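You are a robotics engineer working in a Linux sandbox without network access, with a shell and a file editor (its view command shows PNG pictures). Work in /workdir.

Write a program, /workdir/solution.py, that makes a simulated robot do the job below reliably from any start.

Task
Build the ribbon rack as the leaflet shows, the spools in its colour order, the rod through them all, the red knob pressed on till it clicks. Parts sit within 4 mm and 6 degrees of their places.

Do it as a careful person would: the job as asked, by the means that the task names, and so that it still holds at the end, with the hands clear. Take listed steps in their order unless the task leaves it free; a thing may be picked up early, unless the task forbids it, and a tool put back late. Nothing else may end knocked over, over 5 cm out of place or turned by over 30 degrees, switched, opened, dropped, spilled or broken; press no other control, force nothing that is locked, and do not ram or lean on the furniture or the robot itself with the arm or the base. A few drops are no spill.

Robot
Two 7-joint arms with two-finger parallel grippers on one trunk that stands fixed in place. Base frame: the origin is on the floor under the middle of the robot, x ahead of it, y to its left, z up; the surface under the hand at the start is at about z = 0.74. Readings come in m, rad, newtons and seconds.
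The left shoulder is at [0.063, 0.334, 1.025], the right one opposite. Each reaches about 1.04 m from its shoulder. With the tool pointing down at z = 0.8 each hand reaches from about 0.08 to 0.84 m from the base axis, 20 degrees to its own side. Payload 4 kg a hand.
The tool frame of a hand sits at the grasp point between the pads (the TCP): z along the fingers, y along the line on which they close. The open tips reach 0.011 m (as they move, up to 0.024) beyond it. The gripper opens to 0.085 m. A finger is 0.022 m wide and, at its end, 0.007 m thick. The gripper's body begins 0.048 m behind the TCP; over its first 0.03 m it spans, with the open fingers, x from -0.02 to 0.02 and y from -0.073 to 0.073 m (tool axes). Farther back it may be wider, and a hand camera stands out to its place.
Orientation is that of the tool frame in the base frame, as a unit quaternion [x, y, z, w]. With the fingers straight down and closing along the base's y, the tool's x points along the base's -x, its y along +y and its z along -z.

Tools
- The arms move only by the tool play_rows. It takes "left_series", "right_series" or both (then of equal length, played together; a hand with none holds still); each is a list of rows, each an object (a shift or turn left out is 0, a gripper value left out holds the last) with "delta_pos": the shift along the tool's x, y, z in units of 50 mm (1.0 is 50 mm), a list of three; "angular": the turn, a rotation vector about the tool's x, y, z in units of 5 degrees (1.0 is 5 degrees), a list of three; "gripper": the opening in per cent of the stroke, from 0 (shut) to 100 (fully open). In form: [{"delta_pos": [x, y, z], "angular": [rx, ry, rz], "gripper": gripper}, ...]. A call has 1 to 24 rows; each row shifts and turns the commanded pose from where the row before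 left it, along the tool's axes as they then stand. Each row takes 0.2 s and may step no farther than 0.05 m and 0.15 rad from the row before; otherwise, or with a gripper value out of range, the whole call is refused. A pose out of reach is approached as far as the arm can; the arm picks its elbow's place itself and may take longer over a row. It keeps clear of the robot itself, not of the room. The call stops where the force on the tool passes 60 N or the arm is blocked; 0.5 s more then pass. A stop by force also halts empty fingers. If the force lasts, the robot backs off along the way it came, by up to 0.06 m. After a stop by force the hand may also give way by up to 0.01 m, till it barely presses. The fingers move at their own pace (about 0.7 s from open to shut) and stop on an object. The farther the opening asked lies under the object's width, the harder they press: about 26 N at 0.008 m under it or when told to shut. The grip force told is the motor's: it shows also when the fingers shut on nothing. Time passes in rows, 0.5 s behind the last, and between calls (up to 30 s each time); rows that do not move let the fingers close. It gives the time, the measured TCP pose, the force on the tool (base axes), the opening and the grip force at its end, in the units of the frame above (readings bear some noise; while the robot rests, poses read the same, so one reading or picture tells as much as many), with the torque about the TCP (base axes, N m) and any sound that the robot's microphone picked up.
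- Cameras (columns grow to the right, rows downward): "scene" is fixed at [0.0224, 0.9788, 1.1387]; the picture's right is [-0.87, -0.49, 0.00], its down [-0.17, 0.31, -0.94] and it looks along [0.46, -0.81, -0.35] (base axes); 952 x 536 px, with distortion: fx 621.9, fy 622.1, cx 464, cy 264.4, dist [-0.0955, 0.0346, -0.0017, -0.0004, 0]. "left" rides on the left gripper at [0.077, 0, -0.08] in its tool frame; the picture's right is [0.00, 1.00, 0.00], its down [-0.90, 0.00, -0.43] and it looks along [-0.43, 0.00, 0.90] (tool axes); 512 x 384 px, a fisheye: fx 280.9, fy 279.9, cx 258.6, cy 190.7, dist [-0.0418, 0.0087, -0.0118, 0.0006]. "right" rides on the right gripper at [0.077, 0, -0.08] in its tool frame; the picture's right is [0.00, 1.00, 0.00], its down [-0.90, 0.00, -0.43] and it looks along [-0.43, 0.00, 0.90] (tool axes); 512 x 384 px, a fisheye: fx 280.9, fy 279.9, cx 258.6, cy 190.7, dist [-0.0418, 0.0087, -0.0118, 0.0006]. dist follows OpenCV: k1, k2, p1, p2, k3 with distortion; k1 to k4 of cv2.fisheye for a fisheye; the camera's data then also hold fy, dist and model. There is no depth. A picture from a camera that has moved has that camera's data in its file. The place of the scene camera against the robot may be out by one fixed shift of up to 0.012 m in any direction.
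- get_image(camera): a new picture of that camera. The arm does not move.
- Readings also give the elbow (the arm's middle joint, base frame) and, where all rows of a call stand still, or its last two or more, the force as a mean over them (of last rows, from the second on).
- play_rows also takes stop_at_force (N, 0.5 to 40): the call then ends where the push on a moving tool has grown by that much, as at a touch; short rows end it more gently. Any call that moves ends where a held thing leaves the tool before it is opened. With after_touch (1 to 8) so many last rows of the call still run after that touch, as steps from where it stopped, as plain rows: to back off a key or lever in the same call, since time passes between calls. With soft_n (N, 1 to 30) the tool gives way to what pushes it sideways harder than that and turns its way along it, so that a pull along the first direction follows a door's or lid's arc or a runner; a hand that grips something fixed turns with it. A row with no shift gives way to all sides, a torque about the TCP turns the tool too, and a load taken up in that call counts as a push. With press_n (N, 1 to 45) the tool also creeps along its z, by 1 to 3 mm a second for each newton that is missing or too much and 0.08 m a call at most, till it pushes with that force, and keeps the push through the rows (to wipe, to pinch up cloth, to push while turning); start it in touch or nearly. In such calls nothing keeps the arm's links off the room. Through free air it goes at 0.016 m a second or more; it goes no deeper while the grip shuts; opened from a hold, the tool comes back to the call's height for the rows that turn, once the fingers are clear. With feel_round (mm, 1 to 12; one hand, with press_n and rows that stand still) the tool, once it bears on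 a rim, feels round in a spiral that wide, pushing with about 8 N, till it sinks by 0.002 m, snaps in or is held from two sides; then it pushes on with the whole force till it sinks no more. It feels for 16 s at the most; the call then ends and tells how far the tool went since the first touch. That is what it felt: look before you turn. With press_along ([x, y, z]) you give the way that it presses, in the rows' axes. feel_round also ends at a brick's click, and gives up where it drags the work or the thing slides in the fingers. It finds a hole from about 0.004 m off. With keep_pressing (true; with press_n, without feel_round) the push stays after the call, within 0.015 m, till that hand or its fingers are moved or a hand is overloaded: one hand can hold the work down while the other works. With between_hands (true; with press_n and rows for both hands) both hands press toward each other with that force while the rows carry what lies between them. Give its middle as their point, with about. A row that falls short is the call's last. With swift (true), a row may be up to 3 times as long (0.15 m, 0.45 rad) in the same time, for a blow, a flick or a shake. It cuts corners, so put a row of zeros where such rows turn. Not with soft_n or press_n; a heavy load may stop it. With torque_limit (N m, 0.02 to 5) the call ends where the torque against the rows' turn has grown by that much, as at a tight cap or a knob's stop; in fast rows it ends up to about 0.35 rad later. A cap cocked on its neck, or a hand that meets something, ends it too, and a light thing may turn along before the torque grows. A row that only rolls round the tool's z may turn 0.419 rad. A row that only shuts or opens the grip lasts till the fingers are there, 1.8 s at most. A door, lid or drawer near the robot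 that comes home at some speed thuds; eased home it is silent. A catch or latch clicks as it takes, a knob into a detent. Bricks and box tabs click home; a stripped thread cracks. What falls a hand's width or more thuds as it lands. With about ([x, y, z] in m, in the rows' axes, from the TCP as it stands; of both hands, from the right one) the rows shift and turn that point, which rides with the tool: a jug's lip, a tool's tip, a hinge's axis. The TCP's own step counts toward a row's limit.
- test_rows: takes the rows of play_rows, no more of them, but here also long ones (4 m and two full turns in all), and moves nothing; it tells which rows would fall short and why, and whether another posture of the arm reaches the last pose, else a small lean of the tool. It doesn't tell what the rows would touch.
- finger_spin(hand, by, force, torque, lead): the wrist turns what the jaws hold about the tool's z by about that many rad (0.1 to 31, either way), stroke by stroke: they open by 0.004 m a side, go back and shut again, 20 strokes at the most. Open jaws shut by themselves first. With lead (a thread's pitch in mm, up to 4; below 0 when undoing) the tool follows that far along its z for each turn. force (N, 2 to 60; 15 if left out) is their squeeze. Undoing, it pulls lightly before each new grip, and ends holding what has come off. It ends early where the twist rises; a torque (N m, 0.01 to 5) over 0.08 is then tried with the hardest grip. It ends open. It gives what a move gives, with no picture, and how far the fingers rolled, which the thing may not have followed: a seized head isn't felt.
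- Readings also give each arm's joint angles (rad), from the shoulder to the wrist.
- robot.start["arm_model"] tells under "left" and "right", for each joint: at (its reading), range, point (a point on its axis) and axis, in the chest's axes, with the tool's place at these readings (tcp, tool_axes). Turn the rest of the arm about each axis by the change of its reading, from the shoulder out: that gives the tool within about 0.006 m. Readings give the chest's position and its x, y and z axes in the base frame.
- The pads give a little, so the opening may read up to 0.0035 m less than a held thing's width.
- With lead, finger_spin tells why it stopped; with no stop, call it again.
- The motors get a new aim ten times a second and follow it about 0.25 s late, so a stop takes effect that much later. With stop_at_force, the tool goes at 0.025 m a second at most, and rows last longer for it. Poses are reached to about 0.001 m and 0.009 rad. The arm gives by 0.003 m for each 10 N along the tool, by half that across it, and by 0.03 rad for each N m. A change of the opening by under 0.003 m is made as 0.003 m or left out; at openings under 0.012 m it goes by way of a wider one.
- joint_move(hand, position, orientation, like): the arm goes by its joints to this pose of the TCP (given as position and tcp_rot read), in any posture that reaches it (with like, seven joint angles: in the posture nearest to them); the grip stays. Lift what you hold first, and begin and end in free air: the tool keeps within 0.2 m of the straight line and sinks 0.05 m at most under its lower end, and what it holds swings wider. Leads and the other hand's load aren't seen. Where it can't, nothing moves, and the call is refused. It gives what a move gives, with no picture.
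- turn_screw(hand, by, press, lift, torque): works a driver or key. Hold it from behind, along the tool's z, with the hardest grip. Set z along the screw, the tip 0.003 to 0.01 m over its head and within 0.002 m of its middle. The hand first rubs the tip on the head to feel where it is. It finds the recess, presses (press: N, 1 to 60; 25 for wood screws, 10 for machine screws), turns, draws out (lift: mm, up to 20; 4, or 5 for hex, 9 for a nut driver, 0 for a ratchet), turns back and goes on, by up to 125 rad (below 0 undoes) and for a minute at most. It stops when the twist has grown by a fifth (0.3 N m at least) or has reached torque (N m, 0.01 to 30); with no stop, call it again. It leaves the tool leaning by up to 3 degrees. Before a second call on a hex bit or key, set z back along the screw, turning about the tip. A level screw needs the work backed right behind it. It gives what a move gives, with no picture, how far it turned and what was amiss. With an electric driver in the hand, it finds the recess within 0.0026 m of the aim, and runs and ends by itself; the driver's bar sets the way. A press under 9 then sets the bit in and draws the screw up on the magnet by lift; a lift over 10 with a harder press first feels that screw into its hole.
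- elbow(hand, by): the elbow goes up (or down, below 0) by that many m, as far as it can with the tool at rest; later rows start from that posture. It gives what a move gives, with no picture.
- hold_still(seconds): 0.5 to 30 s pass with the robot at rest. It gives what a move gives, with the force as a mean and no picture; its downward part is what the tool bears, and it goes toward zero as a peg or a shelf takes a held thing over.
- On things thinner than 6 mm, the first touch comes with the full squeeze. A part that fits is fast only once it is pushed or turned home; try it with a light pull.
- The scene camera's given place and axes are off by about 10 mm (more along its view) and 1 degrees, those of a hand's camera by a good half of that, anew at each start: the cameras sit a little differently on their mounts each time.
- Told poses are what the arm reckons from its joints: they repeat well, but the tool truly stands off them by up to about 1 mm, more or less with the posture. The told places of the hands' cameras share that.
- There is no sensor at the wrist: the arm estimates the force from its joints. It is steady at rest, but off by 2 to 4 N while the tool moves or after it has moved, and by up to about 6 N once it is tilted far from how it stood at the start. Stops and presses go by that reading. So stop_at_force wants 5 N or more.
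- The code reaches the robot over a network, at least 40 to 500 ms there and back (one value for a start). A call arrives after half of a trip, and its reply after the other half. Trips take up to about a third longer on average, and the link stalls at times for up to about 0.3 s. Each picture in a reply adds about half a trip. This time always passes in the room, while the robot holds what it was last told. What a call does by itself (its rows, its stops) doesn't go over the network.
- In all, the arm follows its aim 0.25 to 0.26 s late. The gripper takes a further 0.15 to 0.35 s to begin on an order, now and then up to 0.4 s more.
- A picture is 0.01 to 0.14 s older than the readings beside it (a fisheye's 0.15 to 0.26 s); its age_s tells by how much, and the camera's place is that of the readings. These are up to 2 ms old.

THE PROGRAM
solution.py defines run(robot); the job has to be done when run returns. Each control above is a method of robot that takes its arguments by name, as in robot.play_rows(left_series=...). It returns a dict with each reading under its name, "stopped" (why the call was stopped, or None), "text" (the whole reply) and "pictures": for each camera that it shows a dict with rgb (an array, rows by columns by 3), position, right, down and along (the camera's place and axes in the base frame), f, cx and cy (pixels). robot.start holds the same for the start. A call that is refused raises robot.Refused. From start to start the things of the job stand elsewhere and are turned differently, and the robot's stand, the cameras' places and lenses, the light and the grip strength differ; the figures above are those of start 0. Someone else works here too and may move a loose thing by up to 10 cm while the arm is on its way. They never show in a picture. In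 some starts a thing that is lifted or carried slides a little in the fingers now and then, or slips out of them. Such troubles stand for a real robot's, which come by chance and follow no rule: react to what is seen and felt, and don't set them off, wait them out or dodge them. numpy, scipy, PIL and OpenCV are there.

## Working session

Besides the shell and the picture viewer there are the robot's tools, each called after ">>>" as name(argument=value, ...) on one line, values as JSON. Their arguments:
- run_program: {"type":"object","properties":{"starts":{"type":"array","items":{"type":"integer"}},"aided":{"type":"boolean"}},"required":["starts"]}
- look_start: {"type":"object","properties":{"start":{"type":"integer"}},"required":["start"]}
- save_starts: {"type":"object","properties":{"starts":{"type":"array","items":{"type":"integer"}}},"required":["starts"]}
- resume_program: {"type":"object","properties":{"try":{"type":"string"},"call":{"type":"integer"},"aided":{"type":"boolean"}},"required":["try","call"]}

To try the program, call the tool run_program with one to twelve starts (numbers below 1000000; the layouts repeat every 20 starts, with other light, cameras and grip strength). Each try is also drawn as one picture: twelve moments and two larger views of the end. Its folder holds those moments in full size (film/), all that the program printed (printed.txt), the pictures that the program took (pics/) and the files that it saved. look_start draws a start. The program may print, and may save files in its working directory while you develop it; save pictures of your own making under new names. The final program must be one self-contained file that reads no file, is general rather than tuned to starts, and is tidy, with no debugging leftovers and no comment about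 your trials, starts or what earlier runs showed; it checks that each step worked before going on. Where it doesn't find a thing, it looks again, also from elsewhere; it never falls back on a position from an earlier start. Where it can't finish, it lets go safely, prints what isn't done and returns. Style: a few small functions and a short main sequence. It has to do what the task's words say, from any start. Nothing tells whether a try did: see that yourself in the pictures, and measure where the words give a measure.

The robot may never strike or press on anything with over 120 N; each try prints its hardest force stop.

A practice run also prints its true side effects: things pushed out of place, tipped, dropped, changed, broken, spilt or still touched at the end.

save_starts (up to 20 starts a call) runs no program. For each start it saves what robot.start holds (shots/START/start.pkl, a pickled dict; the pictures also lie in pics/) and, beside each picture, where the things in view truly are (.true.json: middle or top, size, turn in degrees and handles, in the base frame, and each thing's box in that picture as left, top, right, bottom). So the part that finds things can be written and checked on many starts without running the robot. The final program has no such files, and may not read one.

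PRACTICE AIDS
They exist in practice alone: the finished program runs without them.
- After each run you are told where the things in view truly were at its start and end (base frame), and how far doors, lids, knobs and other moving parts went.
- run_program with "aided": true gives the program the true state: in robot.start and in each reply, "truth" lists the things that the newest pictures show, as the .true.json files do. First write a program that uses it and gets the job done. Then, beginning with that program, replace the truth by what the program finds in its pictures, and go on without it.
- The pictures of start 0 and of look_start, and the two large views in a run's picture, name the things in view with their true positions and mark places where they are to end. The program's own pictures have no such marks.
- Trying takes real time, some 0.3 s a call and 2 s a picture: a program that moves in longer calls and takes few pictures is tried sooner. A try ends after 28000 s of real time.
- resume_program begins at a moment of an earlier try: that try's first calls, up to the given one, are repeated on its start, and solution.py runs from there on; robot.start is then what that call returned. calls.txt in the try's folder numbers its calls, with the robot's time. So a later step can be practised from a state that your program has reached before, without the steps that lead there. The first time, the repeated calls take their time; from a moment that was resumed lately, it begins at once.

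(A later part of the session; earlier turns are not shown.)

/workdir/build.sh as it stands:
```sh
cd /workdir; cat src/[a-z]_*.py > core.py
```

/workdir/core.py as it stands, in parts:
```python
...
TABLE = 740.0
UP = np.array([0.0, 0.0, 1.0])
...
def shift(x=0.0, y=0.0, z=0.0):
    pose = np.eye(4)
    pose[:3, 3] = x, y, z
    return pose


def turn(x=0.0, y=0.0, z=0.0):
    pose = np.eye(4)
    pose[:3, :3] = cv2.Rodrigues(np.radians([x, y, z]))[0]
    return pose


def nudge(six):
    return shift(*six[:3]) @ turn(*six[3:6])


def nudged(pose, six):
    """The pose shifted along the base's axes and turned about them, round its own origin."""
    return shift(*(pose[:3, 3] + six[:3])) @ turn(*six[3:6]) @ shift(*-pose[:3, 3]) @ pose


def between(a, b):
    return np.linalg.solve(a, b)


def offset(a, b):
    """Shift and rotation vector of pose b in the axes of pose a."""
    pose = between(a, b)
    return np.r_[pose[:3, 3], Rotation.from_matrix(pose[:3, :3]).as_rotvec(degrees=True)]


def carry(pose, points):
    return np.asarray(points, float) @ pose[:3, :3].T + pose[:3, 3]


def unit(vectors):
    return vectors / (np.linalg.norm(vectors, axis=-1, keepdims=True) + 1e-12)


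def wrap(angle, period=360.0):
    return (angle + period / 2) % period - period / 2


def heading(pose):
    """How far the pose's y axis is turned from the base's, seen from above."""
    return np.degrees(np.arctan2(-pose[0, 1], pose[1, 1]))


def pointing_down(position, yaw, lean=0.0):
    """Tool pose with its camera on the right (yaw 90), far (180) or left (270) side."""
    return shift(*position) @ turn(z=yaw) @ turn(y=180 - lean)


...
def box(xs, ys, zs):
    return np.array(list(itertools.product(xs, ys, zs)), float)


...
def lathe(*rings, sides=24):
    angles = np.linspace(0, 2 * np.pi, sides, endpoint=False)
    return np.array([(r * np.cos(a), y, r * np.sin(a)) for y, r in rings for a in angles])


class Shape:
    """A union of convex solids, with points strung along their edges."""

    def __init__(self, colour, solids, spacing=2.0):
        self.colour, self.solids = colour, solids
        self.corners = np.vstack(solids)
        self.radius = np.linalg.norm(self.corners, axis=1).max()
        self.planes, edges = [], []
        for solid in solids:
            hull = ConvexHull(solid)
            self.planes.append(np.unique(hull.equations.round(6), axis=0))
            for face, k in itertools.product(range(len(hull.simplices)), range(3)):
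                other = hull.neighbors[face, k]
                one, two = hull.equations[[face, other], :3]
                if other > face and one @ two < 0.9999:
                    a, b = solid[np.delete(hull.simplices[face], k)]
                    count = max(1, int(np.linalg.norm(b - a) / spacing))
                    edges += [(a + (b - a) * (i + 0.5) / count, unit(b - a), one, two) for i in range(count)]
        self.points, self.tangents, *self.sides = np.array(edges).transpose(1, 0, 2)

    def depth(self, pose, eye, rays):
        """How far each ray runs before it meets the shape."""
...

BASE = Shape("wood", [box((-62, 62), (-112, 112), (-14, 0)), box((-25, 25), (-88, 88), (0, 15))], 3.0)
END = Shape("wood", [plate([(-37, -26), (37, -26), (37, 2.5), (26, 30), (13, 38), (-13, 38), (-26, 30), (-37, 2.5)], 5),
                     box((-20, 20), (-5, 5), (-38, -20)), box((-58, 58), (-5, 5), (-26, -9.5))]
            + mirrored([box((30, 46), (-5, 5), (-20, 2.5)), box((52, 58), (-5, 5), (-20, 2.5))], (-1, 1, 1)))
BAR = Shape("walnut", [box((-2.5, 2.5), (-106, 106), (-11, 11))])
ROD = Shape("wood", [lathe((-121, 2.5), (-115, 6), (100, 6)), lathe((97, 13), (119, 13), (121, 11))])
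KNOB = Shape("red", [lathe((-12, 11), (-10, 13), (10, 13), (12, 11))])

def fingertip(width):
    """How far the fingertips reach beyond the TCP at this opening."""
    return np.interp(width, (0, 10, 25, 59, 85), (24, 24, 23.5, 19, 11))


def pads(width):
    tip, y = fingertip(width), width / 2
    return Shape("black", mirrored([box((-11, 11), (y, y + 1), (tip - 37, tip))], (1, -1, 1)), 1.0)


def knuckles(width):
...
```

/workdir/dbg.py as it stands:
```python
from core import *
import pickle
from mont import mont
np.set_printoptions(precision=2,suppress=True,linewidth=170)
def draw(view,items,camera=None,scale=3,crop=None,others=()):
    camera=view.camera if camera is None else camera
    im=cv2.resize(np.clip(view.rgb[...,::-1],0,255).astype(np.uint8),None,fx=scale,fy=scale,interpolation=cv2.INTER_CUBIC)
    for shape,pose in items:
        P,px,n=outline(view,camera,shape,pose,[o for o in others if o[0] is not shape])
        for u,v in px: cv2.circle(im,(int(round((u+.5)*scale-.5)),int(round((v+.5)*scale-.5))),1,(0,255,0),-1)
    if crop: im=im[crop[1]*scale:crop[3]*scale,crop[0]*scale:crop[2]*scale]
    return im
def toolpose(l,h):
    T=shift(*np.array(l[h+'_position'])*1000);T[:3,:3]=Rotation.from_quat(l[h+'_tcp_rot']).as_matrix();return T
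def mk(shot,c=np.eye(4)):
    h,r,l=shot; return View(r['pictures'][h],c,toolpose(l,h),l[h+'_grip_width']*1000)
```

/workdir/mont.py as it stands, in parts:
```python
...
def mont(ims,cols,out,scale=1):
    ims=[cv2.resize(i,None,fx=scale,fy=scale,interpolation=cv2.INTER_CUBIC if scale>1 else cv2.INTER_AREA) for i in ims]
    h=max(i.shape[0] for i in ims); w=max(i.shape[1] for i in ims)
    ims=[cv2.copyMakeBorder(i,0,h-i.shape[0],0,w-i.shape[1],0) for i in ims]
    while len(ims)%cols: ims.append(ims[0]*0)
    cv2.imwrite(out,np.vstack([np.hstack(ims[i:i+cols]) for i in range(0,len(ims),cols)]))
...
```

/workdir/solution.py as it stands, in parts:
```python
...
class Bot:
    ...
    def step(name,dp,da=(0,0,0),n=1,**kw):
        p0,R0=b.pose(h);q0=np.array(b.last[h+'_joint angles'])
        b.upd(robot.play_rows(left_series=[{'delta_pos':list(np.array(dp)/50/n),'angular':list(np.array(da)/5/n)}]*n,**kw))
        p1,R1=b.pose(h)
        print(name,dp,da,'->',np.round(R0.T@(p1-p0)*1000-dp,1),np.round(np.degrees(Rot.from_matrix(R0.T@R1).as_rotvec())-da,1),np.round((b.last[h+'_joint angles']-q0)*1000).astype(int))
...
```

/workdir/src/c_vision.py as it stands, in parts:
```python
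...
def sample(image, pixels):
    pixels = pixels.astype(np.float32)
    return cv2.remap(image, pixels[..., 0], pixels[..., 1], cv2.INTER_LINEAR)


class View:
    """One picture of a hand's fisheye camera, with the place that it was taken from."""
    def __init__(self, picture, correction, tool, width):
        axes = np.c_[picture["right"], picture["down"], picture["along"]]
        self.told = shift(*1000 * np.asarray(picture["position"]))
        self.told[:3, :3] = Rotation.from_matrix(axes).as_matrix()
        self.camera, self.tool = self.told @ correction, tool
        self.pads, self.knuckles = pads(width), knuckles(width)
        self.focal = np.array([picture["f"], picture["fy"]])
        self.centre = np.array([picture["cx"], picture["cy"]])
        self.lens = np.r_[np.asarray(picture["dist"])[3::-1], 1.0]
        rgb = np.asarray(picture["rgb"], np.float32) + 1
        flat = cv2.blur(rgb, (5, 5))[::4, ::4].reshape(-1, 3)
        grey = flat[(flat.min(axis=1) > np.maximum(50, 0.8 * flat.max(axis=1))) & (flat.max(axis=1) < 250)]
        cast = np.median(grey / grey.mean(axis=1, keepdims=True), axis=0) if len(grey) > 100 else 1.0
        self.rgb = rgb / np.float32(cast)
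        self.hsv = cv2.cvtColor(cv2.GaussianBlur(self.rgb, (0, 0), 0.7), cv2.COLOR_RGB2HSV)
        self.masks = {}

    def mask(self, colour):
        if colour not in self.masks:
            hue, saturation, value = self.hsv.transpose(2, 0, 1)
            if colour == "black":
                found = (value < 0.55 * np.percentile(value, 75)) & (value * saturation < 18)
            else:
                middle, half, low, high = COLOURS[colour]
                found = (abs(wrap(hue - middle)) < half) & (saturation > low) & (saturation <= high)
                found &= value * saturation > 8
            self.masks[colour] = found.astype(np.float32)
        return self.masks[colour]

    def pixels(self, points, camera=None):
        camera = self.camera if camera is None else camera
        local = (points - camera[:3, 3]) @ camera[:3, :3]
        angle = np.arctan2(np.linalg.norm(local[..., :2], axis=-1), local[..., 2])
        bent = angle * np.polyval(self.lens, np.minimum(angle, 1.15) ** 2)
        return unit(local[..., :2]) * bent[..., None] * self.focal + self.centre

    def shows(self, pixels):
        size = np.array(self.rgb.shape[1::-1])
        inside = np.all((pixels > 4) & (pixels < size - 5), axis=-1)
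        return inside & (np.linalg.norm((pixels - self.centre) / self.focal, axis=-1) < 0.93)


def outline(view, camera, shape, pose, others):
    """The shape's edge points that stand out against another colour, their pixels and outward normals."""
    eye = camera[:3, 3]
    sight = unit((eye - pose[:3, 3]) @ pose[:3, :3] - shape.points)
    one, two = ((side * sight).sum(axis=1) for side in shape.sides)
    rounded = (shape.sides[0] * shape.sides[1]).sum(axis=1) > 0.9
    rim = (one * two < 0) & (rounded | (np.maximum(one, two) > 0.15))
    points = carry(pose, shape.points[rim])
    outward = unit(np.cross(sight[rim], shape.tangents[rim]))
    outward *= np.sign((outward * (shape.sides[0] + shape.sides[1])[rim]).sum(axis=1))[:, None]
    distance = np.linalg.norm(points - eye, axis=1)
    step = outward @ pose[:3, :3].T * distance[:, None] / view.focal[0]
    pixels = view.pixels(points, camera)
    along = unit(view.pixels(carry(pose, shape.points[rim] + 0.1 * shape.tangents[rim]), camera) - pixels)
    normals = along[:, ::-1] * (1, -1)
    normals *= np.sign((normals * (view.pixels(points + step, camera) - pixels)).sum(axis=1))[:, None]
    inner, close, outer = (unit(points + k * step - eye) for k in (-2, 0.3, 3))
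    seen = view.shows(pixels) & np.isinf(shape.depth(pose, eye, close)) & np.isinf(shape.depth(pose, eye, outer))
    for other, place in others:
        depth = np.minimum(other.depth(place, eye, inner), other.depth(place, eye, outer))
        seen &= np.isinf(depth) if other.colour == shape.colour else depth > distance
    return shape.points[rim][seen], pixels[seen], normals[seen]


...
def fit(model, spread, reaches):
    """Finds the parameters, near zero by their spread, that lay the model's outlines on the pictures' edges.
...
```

```bash
cd /workdir
python3 - <<'E'
p='/workdir/src/b_parts.py';s=open(p).read()
s=s.replace("return np.interp(width, (0, 10, 25, 59, 85), (24, 24, 23.5, 19, 11))","return np.sqrt(57.15 ** 2 - (width / 2 - 5.2) ** 2) - 33.1")
s=s.replace("box((-11, 11), (y, y + 1)","box((-10.6, 10.6), (y, y + 1)")
s=s.replace("\n\ndef fingertip",'''ORDER = ("pink", "orange", "yellow", "green", "blue", "purple")
SPOOLS = {colour: Shape(colour, [lathe((-10.4, 28.5), (10.4, 28.5), sides=48)], flanged=True) for colour in ORDER}


def fingertip''')
open(p,'w').write(s)
p='/workdir/src/a_geometry.py';s=open(p).read()
s=s.replace('''spacing=2.0):
        self.colour, self.solids = colour, solids''','''spacing=2.0, flanged=False):
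        self.colour, self.solids, self.flanged = colour, solids, flanged''')
s=s.replace('strung along their edges."""','strung along their edges. Flanges hide the colour of its ends."""')
open(p,'w').write(s)
p='/workdir/src/c_vision.py';s=open(p).read()
s=s.replace('''    points = carry(pose, shape.points[rim])
    outward = unit(np.cross(sight[rim], shape.tangents[rim]))
    outward *= np.sign((outward * (shape.sides[0] + shape.sides[1])[rim]).sum(axis=1))[:, None]
''','''    flange = shape.flanged & ~rounded
    away = np.where(flange[:, None], shape.points * (0, 1, 0), shape.sides[0] + shape.sides[1])
    rim = np.where(flange, (unit(shape.points * (1, 0, 1)) * sight).sum(axis=1) > 0.2, rim)
    points = carry(pose, shape.points[rim])
    outward = unit(np.cross(sight[rim], shape.tangents[rim]))
    outward *= np.sign((outward * away[rim]).sum(axis=1))[:, None]
''')
s=s.replace('''    seen = view.shows(pixels) & np.isinf(shape.depth(pose, eye, close)) & np.isinf(shape.depth(pose, eye, outer))
''','''    seen = flange[rim] | np.isinf(np.minimum(shape.depth(pose, eye, close), shape.depth(pose, eye, outer)))
    seen &= view.shows(pixels)
''')
s=s.replace('''        self.pads, self.knuckles = pads(width), knuckles(width)
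''','''        self.pads, self.knuckles = pads(width), knuckles(width)
        self.gripper = [(self.pads, tool), (self.knuckles, tool)]
''')
s+='''

def refine(view, shape, pose, others, spread=(8, 8, 0.3, 0.1, 0.1, 5), reaches=(10, 5, 3, 2)):
    """The shape's pose fitted to one picture, and the share of its outline that was found there."""
    x, matched, expected = fit(lambda x: [(view, view.camera, shape, nudged(pose, x), others + view.gripper)],
                               spread, reaches)
    return nudged(pose, x), matched[0] / max(expected[0], 20)


class Plan:
    """A picture laid out on a level plane over the table, one pixel to the mm."""
    SIZE = (1000, 640)

    def __init__(self, view):
        self.view, self.eye = view, view.camera[:3, 3]
        self.origin = np.array([180.0, self.eye[1] - self.SIZE[0] / 2, TABLE + 15])
        ys, xs = np.indices(self.SIZE, np.float32)[:, ::4, ::4]
        coarse = view.pixels(self.origin + np.dstack([xs + 1.5, ys + 1.5, 0 * xs]))
        self.pixels = cv2.resize(coarse, self.SIZE[::-1])

    def shadow(self, things, corner=(0, 0), size=SIZE):
        image = np.zeros(size, np.uint8)
        for shape, pose in things:
            for solid in shape.solids:
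                rays = carry(pose, solid) - self.eye
                flat = self.eye - self.origin + rays * (self.origin[2] - self.eye[2]) / np.minimum(rays[:, 2:], -5)
                cv2.fillConvexPoly(image, cv2.convexHull(np.int32(np.round(flat[:, :2] - corner))), 1)
        return image

    def patches(self, colour, others):
        """The patches of a colour that no known part accounts for, each in a window of its own."""
        known = cv2.dilate(self.shadow([o for o in others if o[0].colour == colour]), np.ones((9, 9)))
        mask = np.uint8(sample(self.view.mask(colour), self.pixels) > 0.5) & ~known
        mask = cv2.morphologyEx(mask, cv2.MORPH_OPEN, np.ones((3, 3)))
        mask = cv2.morphologyEx(mask, cv2.MORPH_CLOSE, np.ones((7, 7)))
        count, labels, stats, _ = cv2.connectedComponentsWithStats(mask)
        for label in range(1, count):
            x, y, width, height, area = stats[label]
            if area > 200 and max(width, height) < 330:
                yield np.pad(np.uint8(labels[y:y + height, x:x + width] == label), 90), np.array([x - 90, y - 90])

    def cover(self, shape, attitude, patch, corner):
        """Slides the shape onto the patch. Returns how well they overlap, and its pose."""
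        middle, place = spread_of(patch)[0], self.origin[:2] + corner + spread_of(patch)[0]
        for _ in range(3):
            pose = shift(*place) @ attitude
            drawn = self.shadow([(shape, pose)], corner, patch.shape)
            place = place + 0.95 * (middle - spread_of(drawn)[0])
        return cv2.countNonZero(drawn & patch) / cv2.countNonZero(drawn | patch), pose


def spread_of(patch):
    """The middle of a patch and the direction of its length."""
    m = cv2.moments(patch, True)
    angle = np.degrees(np.arctan2(2 * m["mu11"], m["mu20"] - m["mu02"])) / 2
    return np.array([m["m10"], m["m01"]]) / max(m["m00"], 1), angle


def search(view, shape, attitudes, others):
    """All places in the picture where the shape seems to lie in one of these attitudes, best first."""
    plan, found = Plan(view), []
    for patch, corner in plan.patches(shape.colour, others):
        yaws = spread_of(patch)[1] + np.arange(0, 360, 90 if shape.radius > 100 else 15)
        tries = [plan.cover(shape, turn(z=yaw) @ attitude, patch, corner) for attitude in attitudes for yaw in yaws]
        overlap, pose = max(tries, key=lambda t: t[0])
        if overlap > 0.25:
            pose, share = refine(view, shape, pose, others, (8, 8, 2, 0.3, 0.3, 5), (5, 3, 2, 2))
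            found.append((overlap, share, pose))
    return sorted(found, key=lambda f: -f[0] - f[1])
'''
open(p,'w').write(s)
E
sh build.sh; cat > t3.py <<'E'
from dbg import *
import time
ims=[]
for s in (1,2,7,10):
    S=pickle.load(open(f'runs/004_start{s}/shots.pkl','rb'))
    for k,(h,sl) in enumerate((('left',S[2:8]),('right',S[8:14]))):
        V=[mk(a) for a in [S[k]]+sl]
        f=search(V[0],BASE,[shift(z=754)],[]);B0=f[0][2]
        def model(x): return [(v,shift(*x[12+3*i:15+3*i])@v.told@nudge(x[:6]),BASE,nudged(B0,x[6:12]),v.gripper) for i,v in enumerate(V)]+[
           (v,v.told@nudge(x[:6]),v.pads,v.tool,v.gripper[1:]) for v in V]
        x,a,b=fit(model,[6,6,6,.7,.7,.7,9,9,1,.05,.05,3]+[0.3]*21,(20,20,12,6,3,2,2))
        B=nudged(B0,x[6:12])
        print(s,h,[np.round(g[:2],2) for g in f],B[:3,3],wrap(heading(B),180).round(2),a[7:],b[7:].mean().round())
        v=mk(S[k],nudge(x[:6]));known=[(BASE,B)];t0=time.time()
        for sh,z,n in ([(END,784,2),(ROD,764,1),(BAR,757,2)] if k==0 else [(KNOB,765,1)]+[(q,775,1) for q in SPOOLS.values()]):
            f=search(v,sh,[shift(z=z)],known);known+=[(sh,g[2]) for g in f[:n]]
            print('  ',sh.colour,*[np.round(g[:2],2) for g in f[:n+1]],end='')
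        print(' %.1fs'%(time.time()-t0))
        if s in(2,10): ims.append(draw(v,known,scale=2,crop=(30,60,480,290)))
mont(ims,2,'v/m.png',0.85)
E
python3 t3.py
```

```text
1 left [array([0.98, 0.98])] [545.03  71.16 753.69] -1.41 [ 55  45  69  23  62  90 102] 102.0
   wood [0.94 0.94] [0.91 0.84] [0.77 0.41]   wood [0.91 0.76]   walnut [0.7  0.47] [0.63 0.47] 0.5s
1 right [array([0.96, 0.92]), array([0.5 , 0.07])] [545.37  72.39 753.81] -1.26 [19 81 99 62 78 47 50] 102.0
   red [0.73 0.52]   pink [0.91 0.55]   orange [0.56 0.52]   yellow [0.69 0.63]   green [0.64 0.47]   blue [0.54 0.55]   purple [0.82 0.47] 0.4s
2 left [array([0.98, 0.98])] [424.94  18.93 752.63] 2.75 [16 34 62 57 30 47 44] 102.0
   wood [0.89 0.91] [0.91 0.86] [0.54 0.38]   wood [0.91 0.62] [0.28 0.14]   walnut [0.67 0.61] [0.56 0.47] 1.0s
2 right [array([0.93, 1.  ])] [424.62  19.73 751.98] 3.1 [35 75 11 98 17  0 53] 101.0
   red [0.71 0.64]   pink [0.86 0.58]   orange [0.68 0.62]   yellow [0.64 0.59]   green [0.75 0.58]   blue [0.54 0.68]   purple [0.75 0.71] 0.6s
7 left [array([0.99, 0.99])] [545.28  61.18 753.83] 18.97 [49 76 86 98 58 44  3] 103.0
   wood [0.92 1.  ] [0.93 0.8 ] [0.78 0.55]   wood [0.87 0.82] [0.3 0. ]   walnut [0.72 0.46] [0.62 0.47] 0.5s
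7 right [array([0.95, 0.98]), array([0.5 , 0.13])] [544.96  60.74 753.04] 19.3 [23 95 63 94 86 91 78] 102.0
   red [0.73 0.52]   pink [0.92 0.62]   orange [0.57 0.57]   yellow [0.7  0.52]   green [0.6  0.48]   blue [0.51 0.57]   purple [0.81 0.52] 0.5s
10 left [array([0.91, 0.71])] [421.21 109.57 753.05] -14.83 [69 49 85 61 46 79 53] 100.0
   wood [0.92 0.98] [0.9  0.82] [0.37 0.28]   wood [0.91 0.55] [0.44 0.34]   walnut [0.55 0.47] [0.53 0.47] 0.8s
10 right [array([0.9, 0.5])] [420.38 110.47 753.25] -14.32 [34 89  6 73 65 49 99] 101.0
   red [0.72 0.48]   pink [0.77 0.68]   orange [0.5  0.52]   yellow [0.85 0.62]   green [0.57 0.45]   blue [0.68 0.75]   purple [0.64 0.64] 0.4s
```

View /workdir/v/m.png

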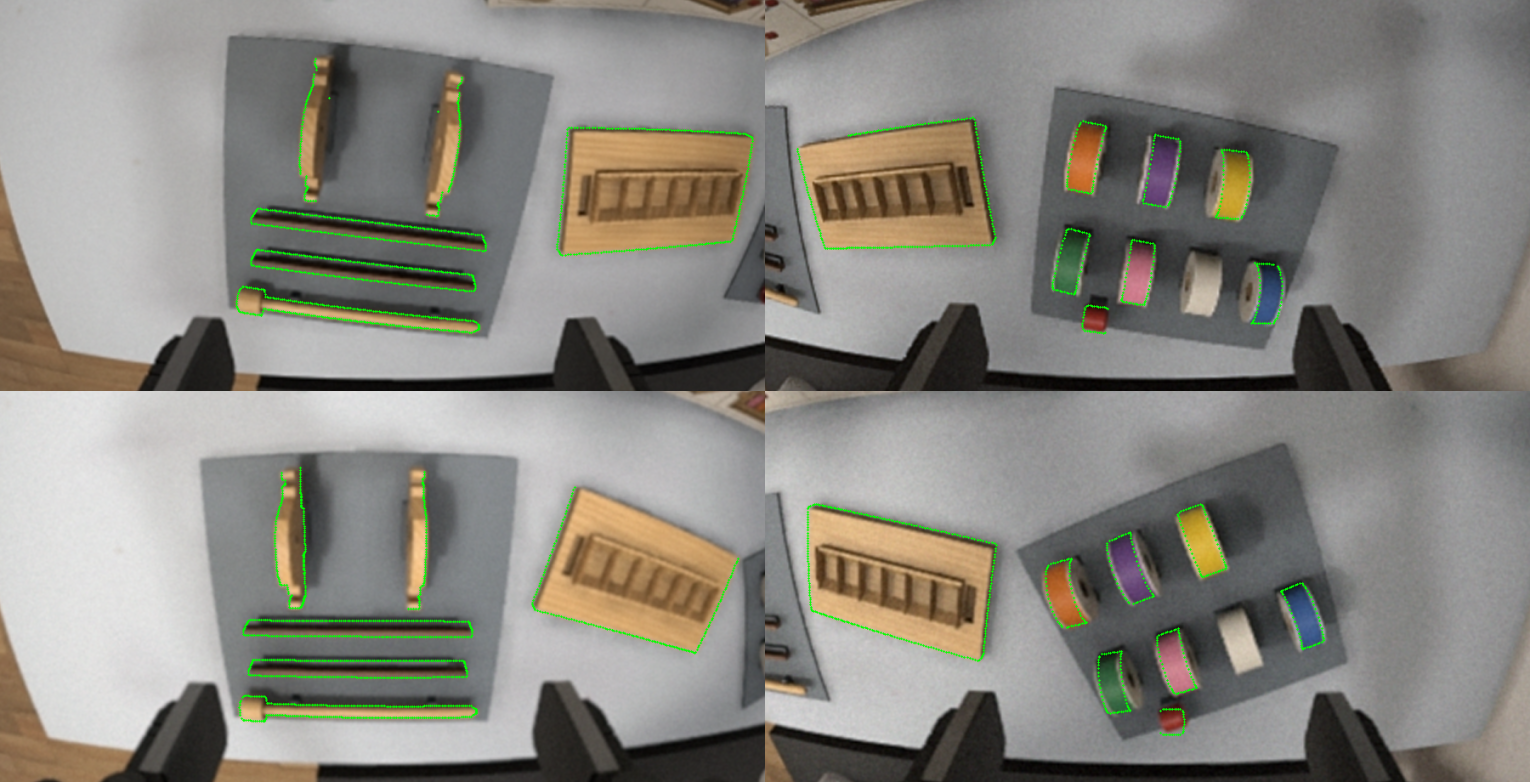

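```bash
cd /workdir && sed -i 's/(-112, 112), (-14, 0)), box((-25, 25), (-88, 88), (0, 15))/(-112, 112), (-13, 0)), box((-25, 25), (-88, 88), (0, 16))/' src/b_parts.py && sed -i 's/value < 0.55 \* np.percentile/value < 0.4 * np.percentile/' src/c_vision.py && cat > src/d_hand.py <<'E'


# ---------------------------------------------------------------- moving

class Trouble(Exception):
    """A step did not turn out as it should."""


class Hand:
    """One arm with its gripper and camera."""

    def __init__(self, robot, side, readings):
        self.robot, self.side, self.readings = robot, side, readings
        self.sign = 1 if side == "left" else -1
        self.correction = np.eye(4)
        self.aim = self.pose

    @property
    def pose(self):
        pose = shift(*1000 * np.asarray(self.readings[self.side + "_position"]))
        pose[:3, :3] = Rotation.from_quat(self.readings[self.side + "_tcp_rot"]).as_matrix()
        return pose

    @property
    def position(self):
        return self.pose[:3, 3]

    @property
    def width(self):
        return 1000 * self.readings[self.side + "_grip_width"]

    def look(self):
        picture = self.robot.get_image(camera=self.side)["pictures"][self.side]
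        return View(picture, self.correction, self.pose, self.width)

    def play(self, poses, opening=None, **options):
        """Goes through the poses, one to a row. Returns why it stopped early, if it did."""
        for first in range(0, len(poses), 24):
            rows = []
            for pose in poses[first:first + 24]:
                step, self.aim = offset(self.aim, pose).round(5), pose
                rows.append({"delta_pos": (step[:3] / 50).tolist(), "angular": (step[3:] / 5).tolist()})
            if opening is not None:
                rows[0]["gripper"] = float(np.clip(opening / 0.85, 0, 100))
            self.readings.update(self.robot.play_rows(**{self.side + "_series": rows}, **options))
            if self.readings["stopped"]:
                self.aim = self.pose
                return self.readings["stopped"]
        return None

    def grip(self, opening):
        self.play([self.aim], opening)

    def slide(self, by, pace=30.0, **options):
        """Shifts the tool without turning it, which keeps its orientation exactly."""
        count = max(1, int(np.ceil(np.linalg.norm(by) / pace)))
        return self.play([shift(*np.asarray(by) * (i + 1) / count) @ self.aim for i in range(count)], **options)

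    def feel(self, by, force=7.0):
        """Shifts the tool slowly till it touches something."""
        return self.slide(by, 2.5 if np.linalg.norm(by) < 40 else 5.0, stop_at_force=force)

    def settle(self, position, within=0.3):
        for _ in range(5):
            miss = position - self.position
            if np.linalg.norm(miss) < within:
                return
            self.slide(miss * (1 if np.linalg.norm(miss) > 1 else 0.7))

    def move(self, target, opening=None, spin=None):
        """Goes straight to a pose. The wrist turns by way of yaw 180, clear of its stops."""
        start = self.aim
        spin = heading(target) % 360 - heading(start) % 360 if spin is None else spin
        rest = offset(nudged(start, [0, 0, 0, 0, 0, spin]), target)[3:]
        way = target[:3, 3] - start[:3, 3]
        count = int(max(np.linalg.norm(way) / 40, (abs(spin) + np.linalg.norm(rest)) / 8)) + 1
        stop = self.play([nudged(start, np.r_[way, 0, 0, spin] * k) @ turn(*rest * k)
                          for k in np.arange(1, count + 1) / count], opening)
        miss = offset(target, self.pose)
        if stop or np.linalg.norm(miss[:3]) > 5 or np.linalg.norm(miss[3:]) > 2:
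            self.aim = self.pose
            raise Trouble(f"the {self.side} hand did not get where it should: {stop or 'out of reach'}")

    def align(self, target, within):
        """Goes to a pose, and comes at it anew till it is turned right to within these angles about x, y and z."""
        self.move(target)
        for slack in np.linspace(1, 2, 12):
            if np.all(abs(target[:3, :3] @ offset(target, self.pose)[3:]) < slack * np.asarray(within)):
                return
            self.play([target @ turn(z=1.5), target])

    def unwind(self, position):
        """Turns the wrist to the middle of its range."""
        way = self.sign * np.sign(self.readings[self.side + "_joint angles"][6])
        spin = wrap(180 - heading(self.aim) - 90 * way) + 90 * way
        self.move(pointing_down(position, 180), 85, spin)
E
cat > src/e_task.py <<'E'


# ---------------------------------------------------------------- the work

DECK, AXLE = TABLE + 13, 30.0


class Part:
    def __init__(self, name, shape, hand, stored, grasp, width, place):
        self.name, self.shape, self.hand, self.stored = name, shape, hand, stored
        self.grasp, self.width, self.place = grasp, width, place
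        self.pose = self.grip = None
        self.done = False


def pinch(point, yaw, width, depth, lean=0.0):
    """The tool pose whose fingertips reach this far past the point."""
    return pointing_down(point, yaw, lean) @ shift(z=depth - fingertip(width))


def level(pose, period=180.0):
    return shift(*pose[:3, 3]) @ turn(z=wrap(heading(pose), period))


class Bench:
    def __init__(self, robot):
        readings = dict(robot.start)
        self.left, self.right = left, right = Hand(robot, "left", readings), Hand(robot, "right", readings)
        self.base = None
        self.ends = [Part(f"{side} end", END, left, 44, pinch((0, 0, 38), 180, 10, 33), 10, shift(0, y, 26))
                     for side, y in (("right", -96), ("left", 96))]
        self.spools = [Part(f"{colour} spool", SPOOLS[colour], right, 35, pinch((0, 0, 0), 270, 58, 12), 58,
                            shift(0, 72.5 - 29 * i, AXLE)) for i, colour in enumerate(ORDER)]
        self.bars = [Part(f"{side} bar", BAR, left, 17, pinch((0, 0, 11), 270, 5, 12), 5, shift(x, 0, 27.5))
                     for side, x in (("far", 49), ("near", -49))]
        self.rod = Part("rod", ROD, left, 24, pinch((0, 113, 0), 270, 26, 10, 20), 26, shift(0, 4, AXLE))
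        self.knob = Part("knob", KNOB, right, 25, pinch((0, -3, 0), 90, 26, 7, 20), 26, shift(0, -114, AXLE))
        self.parts = self.ends + self.spools + self.bars + [self.rod, self.knob]

    def other(self, hand):
        return self.right if hand is self.left else self.left

    def where(self, part):
        if part.grip is not None:
            return part.hand.pose @ part.grip
        return self.base @ part.place if part.done else part.pose

    def things(self, but=None):
        things = [(p.shape, self.where(p)) for p in self.parts if p is not but and p.pose is not None]
        return things + ([(BASE, self.base)] if but is not BASE and self.base is not None else [])

    def park(self, hand):
        y = 80 if self.base is None else self.base[1, 3]
        rise(hand, TABLE + 160)
        hand.move(pointing_down((490, y + 290 * hand.sign, TABLE + 290), 180))


def rise(hand, height):
    if hand.position[2] < height - 3:
        hand.slide((height - hand.position[2]) * UP)


def calibrate(bench, hand):
    views = [hand.look()]
    base = level(search(views[0], BASE, [shift(z=DECK)], [])[0][2])
    for yaw, x, y, z in ((180, 0, -110 * hand.sign, 170), (110, -20, -30, 150), (180, -30, 0, 120), (270, 40, 0, 130), (270, -60, 40, 150)):
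        hand.move(pointing_down(base[:3, 3] + (x, y, z), yaw))
        views.append(hand.look())

    def model(x):
        return [(v, shift(*x[12 + 3 * i:15 + 3 * i]) @ v.told @ nudge(x), BASE, nudged(base, x[6:]), v.gripper)
                for i, v in enumerate(views)] + [(v, v.told @ nudge(x), v.pads, v.tool, v.gripper[1:]) for v in views]

    x, matched, expected = fit(model, [6, 6, 6, 0.7, 0.7, 0.7, 9, 9, 1, 0.05, 0.05, 3] + [0.3] * 3 * len(views),
                               (20, 20, 12, 6, 3, 2, 2))
    hand.correction, bench.base = nudge(x), nudged(base, x[6:])
    log('calib', hand.side, x[:6], matched, expected, bench.base)
    bench.park(hand)


def survey(bench, hand):
    view = hand.look()
    for shape, parts in itertools.groupby([p for p in bench.parts if p.hand is hand], lambda p: p.shape):
        parts = list(parts)
        found = search(view, shape, [shift(z=TABLE + parts[0].stored)], bench.things())[:len(parts)]
        found.sort(key=lambda f: f[2][1, 3] if shape is END else -f[2][0, 3])
        for part, (overlap, share, pose) in zip(parts, found):
            pose[2, 3] = TABLE + part.stored
            part.pose = level(pose, 360 if shape is ROD else 90 if shape is KNOB else 180)
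            log('survey', part.name, overlap, share, part.pose)


def sight_base(bench, hand):
    view = hand.look()
    pose, share = refine(view, BASE, bench.base, bench.things(BASE), (5, 5, 0.3, 0.03, 0.03, 3), (6, 3, 2, 2))
    log('base', hand.side, share, offset(bench.base, pose))
    bench.base = level(pose)


def pick(bench, part):
    hand = part.hand
    rise(hand, TABLE + 130)
    opening = part.width + (14 if part.width > 20 else 22)
    above = shift(z=max(60, TABLE + 125 - (part.pose @ part.grasp)[2, 3]))
    hand.move(above @ part.pose @ part.grasp, 85)
    for height in (45, 0):
        pose, share = refine(hand.look(), part.shape, part.pose, bench.things(part))
        log('pick', part.name, share, offset(part.pose, pose), pose)
        part.pose = level(pose, 360)
        if height:
            hand.move(shift(z=height) @ part.pose @ part.grasp, opening)
    target = (part.pose @ part.grasp)[:3, 3]
    hand.settle(target + 42 * UP, 0.5)
    stop = hand.feel(target - hand.position)
    hand.grip(0)
    part.grip = between(hand.pose, part.pose)
    log('gripped', stop, hand.width, offset(part.pose @ part.grasp, hand.pose))
    hand.slide(20 * UP, 8)


def inspect(bench, part):
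    hand, helper = part.hand, bench.other(part.hand)
    pose = bench.where(part)
    helper.move(pointing_down(pose[:3, 3] + (40, 220 * helper.sign, 100), 180))
    views = [hand.look(), helper.look()]
    others = bench.things(part) + views[0].gripper + views[1].gripper
    grip = np.linalg.inv(part.grasp)

    def model(x):
        return [(view, shift(*x[6:] * i) @ view.camera, part.shape, hand.pose @ nudge(x) @ grip, others)
                for i, view in enumerate(views)]

    x, matched, expected = fit(model, (3, 0.15, 3, 0.2, 4, 0.2, 0.7, 0.7, 0.7), (12, 6, 3, 2, 2))
    part.grip = nudge(x) @ grip
    log('inspect', part.name, x, matched, expected, bench.where(part))


def tool_for(bench, part, away=(0, 0, 0)):
    return bench.base @ shift(*away) @ part.place @ np.linalg.inv(part.grip)


def set_in(bench, part, height, clear, within):
    hand = part.hand
    pick(bench, part)
    target = tool_for(bench, part, (0, 0, height))
    rise(hand, target[2, 3])
    spot = tool_for(bench, part, (0, hand.sign * 150 - part.place[1, 3], height))
    hand.move(spot)
    inspect(bench, part)
    bench.park(bench.other(hand))
    hand.move(tool_for(bench, part, (-35 if part.shape is END else 0, 0, height)))
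    sight_base(bench, hand)
    hand.align(tool_for(bench, part, (0, 0, height)), within)
    goal = (bench.base @ part.place)[:3, 3] + hand.position - bench.where(part)[:3, 3]
    hand.slide(goal + clear * UP - hand.position, 15)
    hand.settle(goal + clear * UP)
    log('above', offset(bench.base @ part.place, bench.where(part)))
    stop = hand.feel(-(clear + 5) * UP)
    log('down', stop, offset(bench.base @ part.place, bench.where(part)))
    hand.look()
    hand.grip(part.width + 7)
    part.grip, part.done = None, True
    hand.slide(50 * UP, 15)
    hand.look()
    log('placed', part.name, bench.where(part))


def run(robot):
    bench = Bench(robot)
    for hand in (bench.right, bench.left):
        hand.unwind((490, 80 + 290 * hand.sign, TABLE + 320))
    for hand in (bench.right, bench.left):
        calibrate(bench, hand)
        survey(bench, hand)
    for part in bench.ends:
        set_in(bench, part, 45, 16, (0.4, 0.4, 0.3))
    for part in bench.spools:
        set_in(bench, part, 78, 25, (1, 1, 1))
    for part in bench.bars:
        set_in(bench, part, 45, 16, (0.3, 1, 0.15))
E
cat > dev.py <<'E'


# ---- DEV ONLY
import pickle as _pk, traceback as _tb
_S = {'truth': [], 'n': 0, 'shots': [], 'last': {}, 'f': None}
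def _fmt(a):
    if isinstance(a, np.ndarray) and a.shape == (4, 4):
        s = '<%.1f %.1f %.1f h%.2f>' % (*a[:3, 3], heading(a))
        T = [t for t in _S['truth'] if 'board' not in t['name']]
        if T:
            t = min(T, key=lambda t: np.linalg.norm(np.array(t['centre']) * 1000 - a[:3, 3]))
            s += '{%s %s y%s t%s}' % (t['name'][:9], [round(c * 1000) for c in t['centre']], t['yaw'], t['tilt'])
        return s
    if isinstance(a, np.ndarray): return '[' + ' '.join('%g' % v for v in np.round(a.astype(float), 2).ravel()) + ']'
    if isinstance(a, (float, np.floating)): return '%.2f' % a
    return str(a)
def log(*a):
    _S['f'].write('#%d p%d ' % (_S['n'], len(_S['shots']) - 1) + ' '.join(_fmt(x) for x in a) + '\n'); _S['f'].flush()
class _Proxy:
    def __init__(s, r):
        s.r = r; s.start = r.start; s.Refused = r.Refused; _S['last'].update(r.start); s.c = open('trace.txt', 'w')
    def __getattr__(s, name):
        def call(**k):
            r = getattr(s.r, name)(**k); _S['n'] += 1
            if r.get('truth'): _S['truth'] = r['truth']
            if name == 'get_image':
                _S['shots'].append((k['camera'], r, dict(_S['last'], pictures=None, arm_model=None)))
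                s.c.write('%d picture p%d %s\n' % (_S['n'], len(_S['shots']) - 1, k['camera']))
            else:
                _S['last'].update(r); h = k.get('hand') or ('left' if 'left_series' in k else 'right')
                extra = [l for l in r['text'].split('\n') if not l.startswith(('clock', 'left_', 'right_', 'chest', 'left joints', 'right joints'))]
                s.c.write('%d t%s %s %s %s F%s w%s %s %s\n' % (_S['n'], r['clock'], h[0], _fmt(np.array(r[h + '_position']) * 1000), r[h + '_tcp_rot'], r[h + '_contact_force'], r[h + '_grip_width'], {a: b for a, b in k.items() if 'series' not in a} or '', extra or ''))
            s.c.flush(); return r
        return call
_run = run
def run(robot):
    _S['f'] = open('log.txt', 'w')
    try: _run(_Proxy(robot))
    except Exception: log(_tb.format_exc()); print('CRASH')
    finally: _pk.dump(_S['shots'], open('shots.pkl', 'wb'))
E
cat > build.sh <<'E'
cd /workdir; cat src/[a-z]_*.py > core.py; echo "def log(*a): pass" >> core.py
[ "$1" = dev ] && cat src/[a-z]_*.py $2 dev.py > solution.py
[ "$1" = final ] && cat src/[a-z]_*.py | grep -v '^ *log(' > solution.py
exit 0
E
sh build.sh dev; df -h /workdir | tail -1
```

```text
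/dev/vda        252G  1.6G   80G   2% /
```

>>> run_program(starts=[2], aided=true)

```text
start 2: the program ran to its end; ended at 423 s after 317 calls; force stops 0; side effects: none; picture: runs/006_start2/film.png
truly, at the start (base frame, m): ribbon rack base middle [0.425, 0.02, 0.754], turned -87.0 degrees; rack end middle [0.487, 0.352, 0.784], turned -98.0 degrees; guide bar middle [0.389, 0.315, 0.757], turned -98.0 degrees; rack end middle [0.473, 0.253, 0.784], turned -98.0 degrees; guide bar middle [0.345, 0.321, 0.757], turned -98.0 degrees; pink ribbon spool middle [0.353, -0.237, 0.775], turned 169.0 degrees; orange ribbon spool middle [0.462, -0.197, 0.775], turned 169.0 degrees; yellow ribbon spool middle [0.439, -0.315, 0.775], turned 169.0 degrees; green ribbon spool middle [0.364, -0.178, 0.775], turned 169.0 degrees; blue ribbon spool middle [0.33, -0.355, 0.775], turned 169.0 degrees; purple ribbon spool middle [0.451, -0.256, 0.775], turned 169.0 degrees; spool rod middle [0.298, 0.328, 0.764], turned -112.0 degrees; red end knob middle [0.294, -0.195, 0.765], turned 80.0 degrees; white ribbon spool middle [0.341, -0.296, 0.775], turned 169.0 degrees; ribbon spool board middle [0.376, -0.272, 0.75], turned -101.0 degrees; ribbon rack leaflet middle [0.7, 0.016, 0.873], turned -85.0 degrees
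truly, at the end (base frame, m): ribbon rack base middle [0.424, 0.019, 0.754], turned -87.0 degrees; rack end middle [0.419, 0.118, 0.78], turned -87.0 degrees; guide bar middle [0.471, 0.023, 0.779], turned -88.0 degrees; rack end middle [0.429, -0.077, 0.78], turned -87.0 degrees; guide bar middle [0.375, 0.018, 0.773], turned -87.0 degrees; pink ribbon spool middle [0.422, 0.095, 0.793], turned -112.0 degrees; orange ribbon spool middle [0.424, 0.069, 0.792], turned -109.0 degrees; yellow ribbon spool middle [0.424, 0.042, 0.788], turned -96.0 degrees; green ribbon spool middle [0.424, 0.012, 0.787], turned -92.0 degrees; blue ribbon spool middle [0.426, -0.015, 0.788], turned -96.0 degrees; purple ribbon spool middle [0.426, -0.043, 0.788], turned -94.0 degrees; spool rod middle [0.296, 0.327, 0.764], turned 173.0 degrees; red end knob middle [0.295, -0.195, 0.765], turned 0.0 degrees; white ribbon spool middle [0.342, -0.296, 0.775], turned 169.0 degrees; ribbon spool board middle [0.377, -0.272, 0.75], turned -101.0 degrees; rack parts board middle [0.407, 0.313, 0.75], turned -98.0 degrees
```

```bash
cd /workdir; cut -c1-200 runs/006_start2/log.txt | grep -v -E "survey|(orange|yellow|green|blue) spool" | head -70; du -sh runs/006_start2
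```

```text
#13 p5 calib right [3.59 -2.31 -4.73 -0.14 0.25 0.09] [116 115 219 230 188 160 2 26 31 60 49 42] [201 115 219 230 229 160 102 101 101 101 102 102] <424.7 18.6 750.5 h2.72>{ribbon ra [425, 20, 754] y-8
#27 p12 calib left [-0.55 -3.63 -0.06 -0.49 -0.56 -0.16] [102 115 170 230 199 210 45 23 16 34 51 84] [238 115 170 230 199 210 102 102 102 102 102 102] <425.0 19.0 752.2 h2.97>{ribbon ra [425, 20, 754]
#31 p14 pick right end 0.99 [-1.23 -0.24 -0.04 -0.01 0 -0.35] <472.8 252.4 784.0 h-7.72>{rack end [473, 253, 784] y-98.0 t0}
#33 p15 pick right end 0.98 [0.17 0.25 -0.02 -0 0 0.09] <473.0 252.6 783.9 h-7.63>{rack end [473, 253, 784] y-98.0 t0}
#36 p15 gripped None 9.90 [0.68 -0.06 -0.11 -0 0 -0.06]
#42 p17 inspect right end [0.67 0.21 2.96 -0.02 -0.54 0.15 0.22 0.19 0.11] [100 170] [123 195] <418.9 169.7 820.4 h2.72>{rack end [418, 170, 823] y-87.0 t0}
#45 p18 base left 1.00 [-0.24 -0.03 -0.41 0 -0 0.01]
#52 p18 above [0.38 0.29 16.07 -0.15 -0.14 -0.15]
#53 p18 down stopped in row 9 (left hand): the force on the tool changed by as much as was asked; the commanded pose now lies on the row's line, as far along as the tool got [0.66 -0.23 -0.73 -0.14 0.
#57 p20 placed right end <429.7 -77.0 777.8 h2.98>{rack end [430, -77, 780] y-87.0 t0}
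#60 p21 pick left end 0.97 [-0.94 0.25 -0.06 -0.01 -0 -0.11] <486.9 351.8 783.9 h-7.55>{rack end [487, 352, 784] y-98.0 t0}
#62 p22 pick left end 0.99 [-0.58 -0.19 -0.02 -0 0 -0.1] <486.3 351.7 783.9 h-7.65>{rack end [487, 352, 784] y-98.0 t0}
#66 p22 gripped None 9.90 [-0.64 -0.15 -0.53 0.01 0.11 -0.43]
#72 p24 inspect left end [2.04 0.23 2.98 -0.04 -0.57 0.1 -0.06 0.46 0.18] [87 141] [107 171] <417.1 168.5 820.9 h3.45>{rack end [416, 169, 823] y-86.0 t0}
#75 p25 base left 1.00 [1.27 -0.26 0.4 -0 0 0.14]
#77 p25 above [0.16 -0.19 16.16 0.17 -0 0.11]
#78 p25 down stopped in row 9 (left hand): the force on the tool changed by as much as was asked; the commanded pose now lies on the row's line, as far along as the tool got [0.45 -0.31 -0.74 0.17 -0 
#82 p27 placed left end <420.8 114.6 778.2 h3.12>{rack end [420, 115, 780] y-87.0 t0}
#84 p28 pick pink spool 0.54 [-2.56 3.15 -0.01 0 -0 0.39] <353.2 -234.4 775.0 h-9.84>{pink ribb [353, -237, 775] y169.0 t90}
#86 p29 pick pink spool 0.49 [-0.16 0.77 -0.01 -0 0 0.49] <353.1 -233.6 775.0 h-9.35>{pink ribb [353, -237, 775] y169.0 t90}
#89 p29 gripped None 58.10 [-0.15 -0.12 0.34 -0.07 0.09 0.15]
#95 p31 inspect pink spool [1.18 -0.02 0.36 0 3.36 -0 0.03 0.05 -0.09] [20 3] [49 31] <431.5 -131.3 860.6 h2.91>{pink ribb [432, -136, 861] y174.0 t90}
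#98 p32 base right 0.98 [-1.66 -1.4 -0.2 -0 -0 -0.26]
#105 p32 above [-0.56 -0.25 25.29 0.13 0.25 0.21]
#106 p32 down stopped in row 7 (right hand): the force on the tool changed by as much as was asked; the commanded pose now lies on the row's line, as far along as the tool got [0.18 0.22 14.69 0.13 0.
#110 p34 placed pink spool <420.8 89.6 782.0 h2.86>{pink ribb [421, 93, 794] y-102.0 t73}
#122 p36 gripped None 58.10 [-0.59 0.23 0.05 -0.01 -0.16 2.23]
#131 p39 base right 0.97 [-0.22 -0 -0.09 -0 -0 -0.02]
#136 p39 above [0 -0.04 24.94 -0.11 0.02 -0.24]
#137 p39 down stopped in row 8 (right hand): the force on the tool changed by as much as was asked; the commanded pose now lies on the row's line, as far along as the tool got [0.2 -0.15 13.34 -0.11 0
#153 p43 gripped None 57.80 [0.39 0.81 0.46 -0.01 -0.16 0.2]
#162 p46 base right 0.86 [0.57 2.75 -0.26 -0 -0 -0.12]
#169 p46 above [0.52 0.27 25.27 -0 -0.05 -0.12]
#170 p46 down stopped in row 7 (right hand): the force on the tool changed by as much as was asked; the commanded pose now lies on the row's line, as far along as the tool got [0.64 0.27 14.77 -0 -0.2
#182 p50 gripped None 58.10 [-0.1 0.18 0.14 0.16 -0.01 2.81]
#191 p53 base right 0.98 [-0.18 0.03 -0.29 -0 -0 0.03]
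#198 p53 above [-0.41 -0.14 24.71 -0.03 0.25 0.17]
#199 p53 down stopped in row 7 (right hand): the force on the tool changed by as much as was asked; the commanded pose now lies on the row's line, as far along as the tool got [0.27 -0.47 15.61 -0.03 
#215 p57 gripped None 59.10 [0.05 -0.35 0.46 -0.15 0.18 -3.73]
#224 p60 base right 1.00 [0.11 -0 -0.13 -0 -0 -0.04]
#227 p60 above [0.18 -0.1 24.91 0.14 -0.29 0.21]
#228 p60 down stopped in row 7 (right hand): the force on the tool changed by as much as was asked; the commanded pose now lies on the row's line, as far along as the tool got [-0 0.31 14.11 0.14 -0.2
#235 p63 pick purple spool 0.41 [0.09 2.57 -0 -0 -0 0.22] <451.8 -255.4 775.0 h-10.82>{purple ri [452, -256, 775] y169.0 t90}
#237 p64 pick purple spool 0.39 [0.32 0.59 -0 -0 0 0.81] <452.2 -254.9 775.0 h-10.01>{purple ri [452, -256, 775] y169.0 t90}
#241 p64 gripped None 57.80 [-0.14 -0.08 -0.64 0.06 -0.25 1.02]
#247 p66 inspect purple spool [1.63 -0 2.04 -0 2.13 -0 -0.02 0 0.01] [11 3] [49 35] <431.4 -128.3 858.6 h1.46>{purple ri [431, -131, 860] y-173.0 t90}
#250 p67 base right 1.00 [-0.04 0 -0.31 0 -0 -0.06]
#253 p67 above [0.2 0.02 25.1 -0.14 0.21 -0.22]
#254 p67 down stopped in row 7 (right hand): the force on the tool changed by as much as was asked; the commanded pose now lies on the row's line, as far along as the tool got [-1.29 0.29 15.2 -0.14 0
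#258 p69 placed purple spool <427.9 -52.4 780.9 h2.65>{purple ri [427, -43, 787] y-93.0 t63}
#260 p70 pick far bar 1.00 [-0.52 0.5 -0.04 0 0 0.02] <388.4 314.7 757.0 h-7.49>{guide bar [389, 315, 757] y-98.0 t0}
#262 p71 pick far bar 1.00 [-1.1 -0.23 -0.05 0 0 -0.13] <387.3 314.6 756.9 h-7.62>{guide bar [389, 315, 757] y-98.0 t0}
#266 p71 gripped None 5.00 [-0.21 0.93 -0.11 -0.1 -0.24 -0.08]
#272 p73 inspect far bar [-0.99 -0.32 3.34 0.09 -0.63 -0.49 -0.41 -0.02 0.15] [84 72] [150 130] <466.7 171.1 820.9 h3.24>{guide bar [467, 173, 824] y-87.0 t0}
#275 p74 base left 0.81 [-1.65 -0.46 0.29 0 0 -0.26]
#283 p74 above [-0.09 0.25 16.14 -0.14 0.08 -0.11]
#284 p74 down None [0.09 -0.31 -3.06 -0.47 0.09 0.05]
#288 p76 placed far bar <471.9 21.5 778.7 h2.38>{guide bar [471, 23, 779] y-88.0 t3}
#291 p77 pick near bar 0.99 [-1.58 0.54 -0.03 -0 -0 0.09] <343.3 320.7 757.0 h-7.36>{guide bar [344, 321, 757] y-98.0 t0}
#293 p78 pick near bar 1.00 [0.12 0.19 -0 -0.01 0 -0.06] <343.5 320.9 757.0 h-7.42>{guide bar [344, 321, 757] y-98.0 t0}
#296 p78 gripped None 5.30 [-0.58 0.01 -0.84 -0.14 0.33 -0.12]
#302 p80 inspect near bar [-0.3 -0.29 4.36 0.08 -1.6 -0.41 -0.48 -0.06 0.17] [80 93] [150 135] <366.5 165.0 821.9 h3.15>{guide bar [367, 167, 826] y-87.0 t0}
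#305 p81 base left 0.93 [0.69 0.13 0 0 -0 0.56]
#312 p81 above [0.41 -0.74 15.91 0.02 0.2 -0.02]
#313 p81 down None [0.39 -1.14 -4.69 0.02 0.2 0.06]
#317 p83 placed near bar <374.7 17.1 778.7 h2.94>{guide bar [375, 18, 773] y-87.0 t0}
76M	runs/006_start2
```

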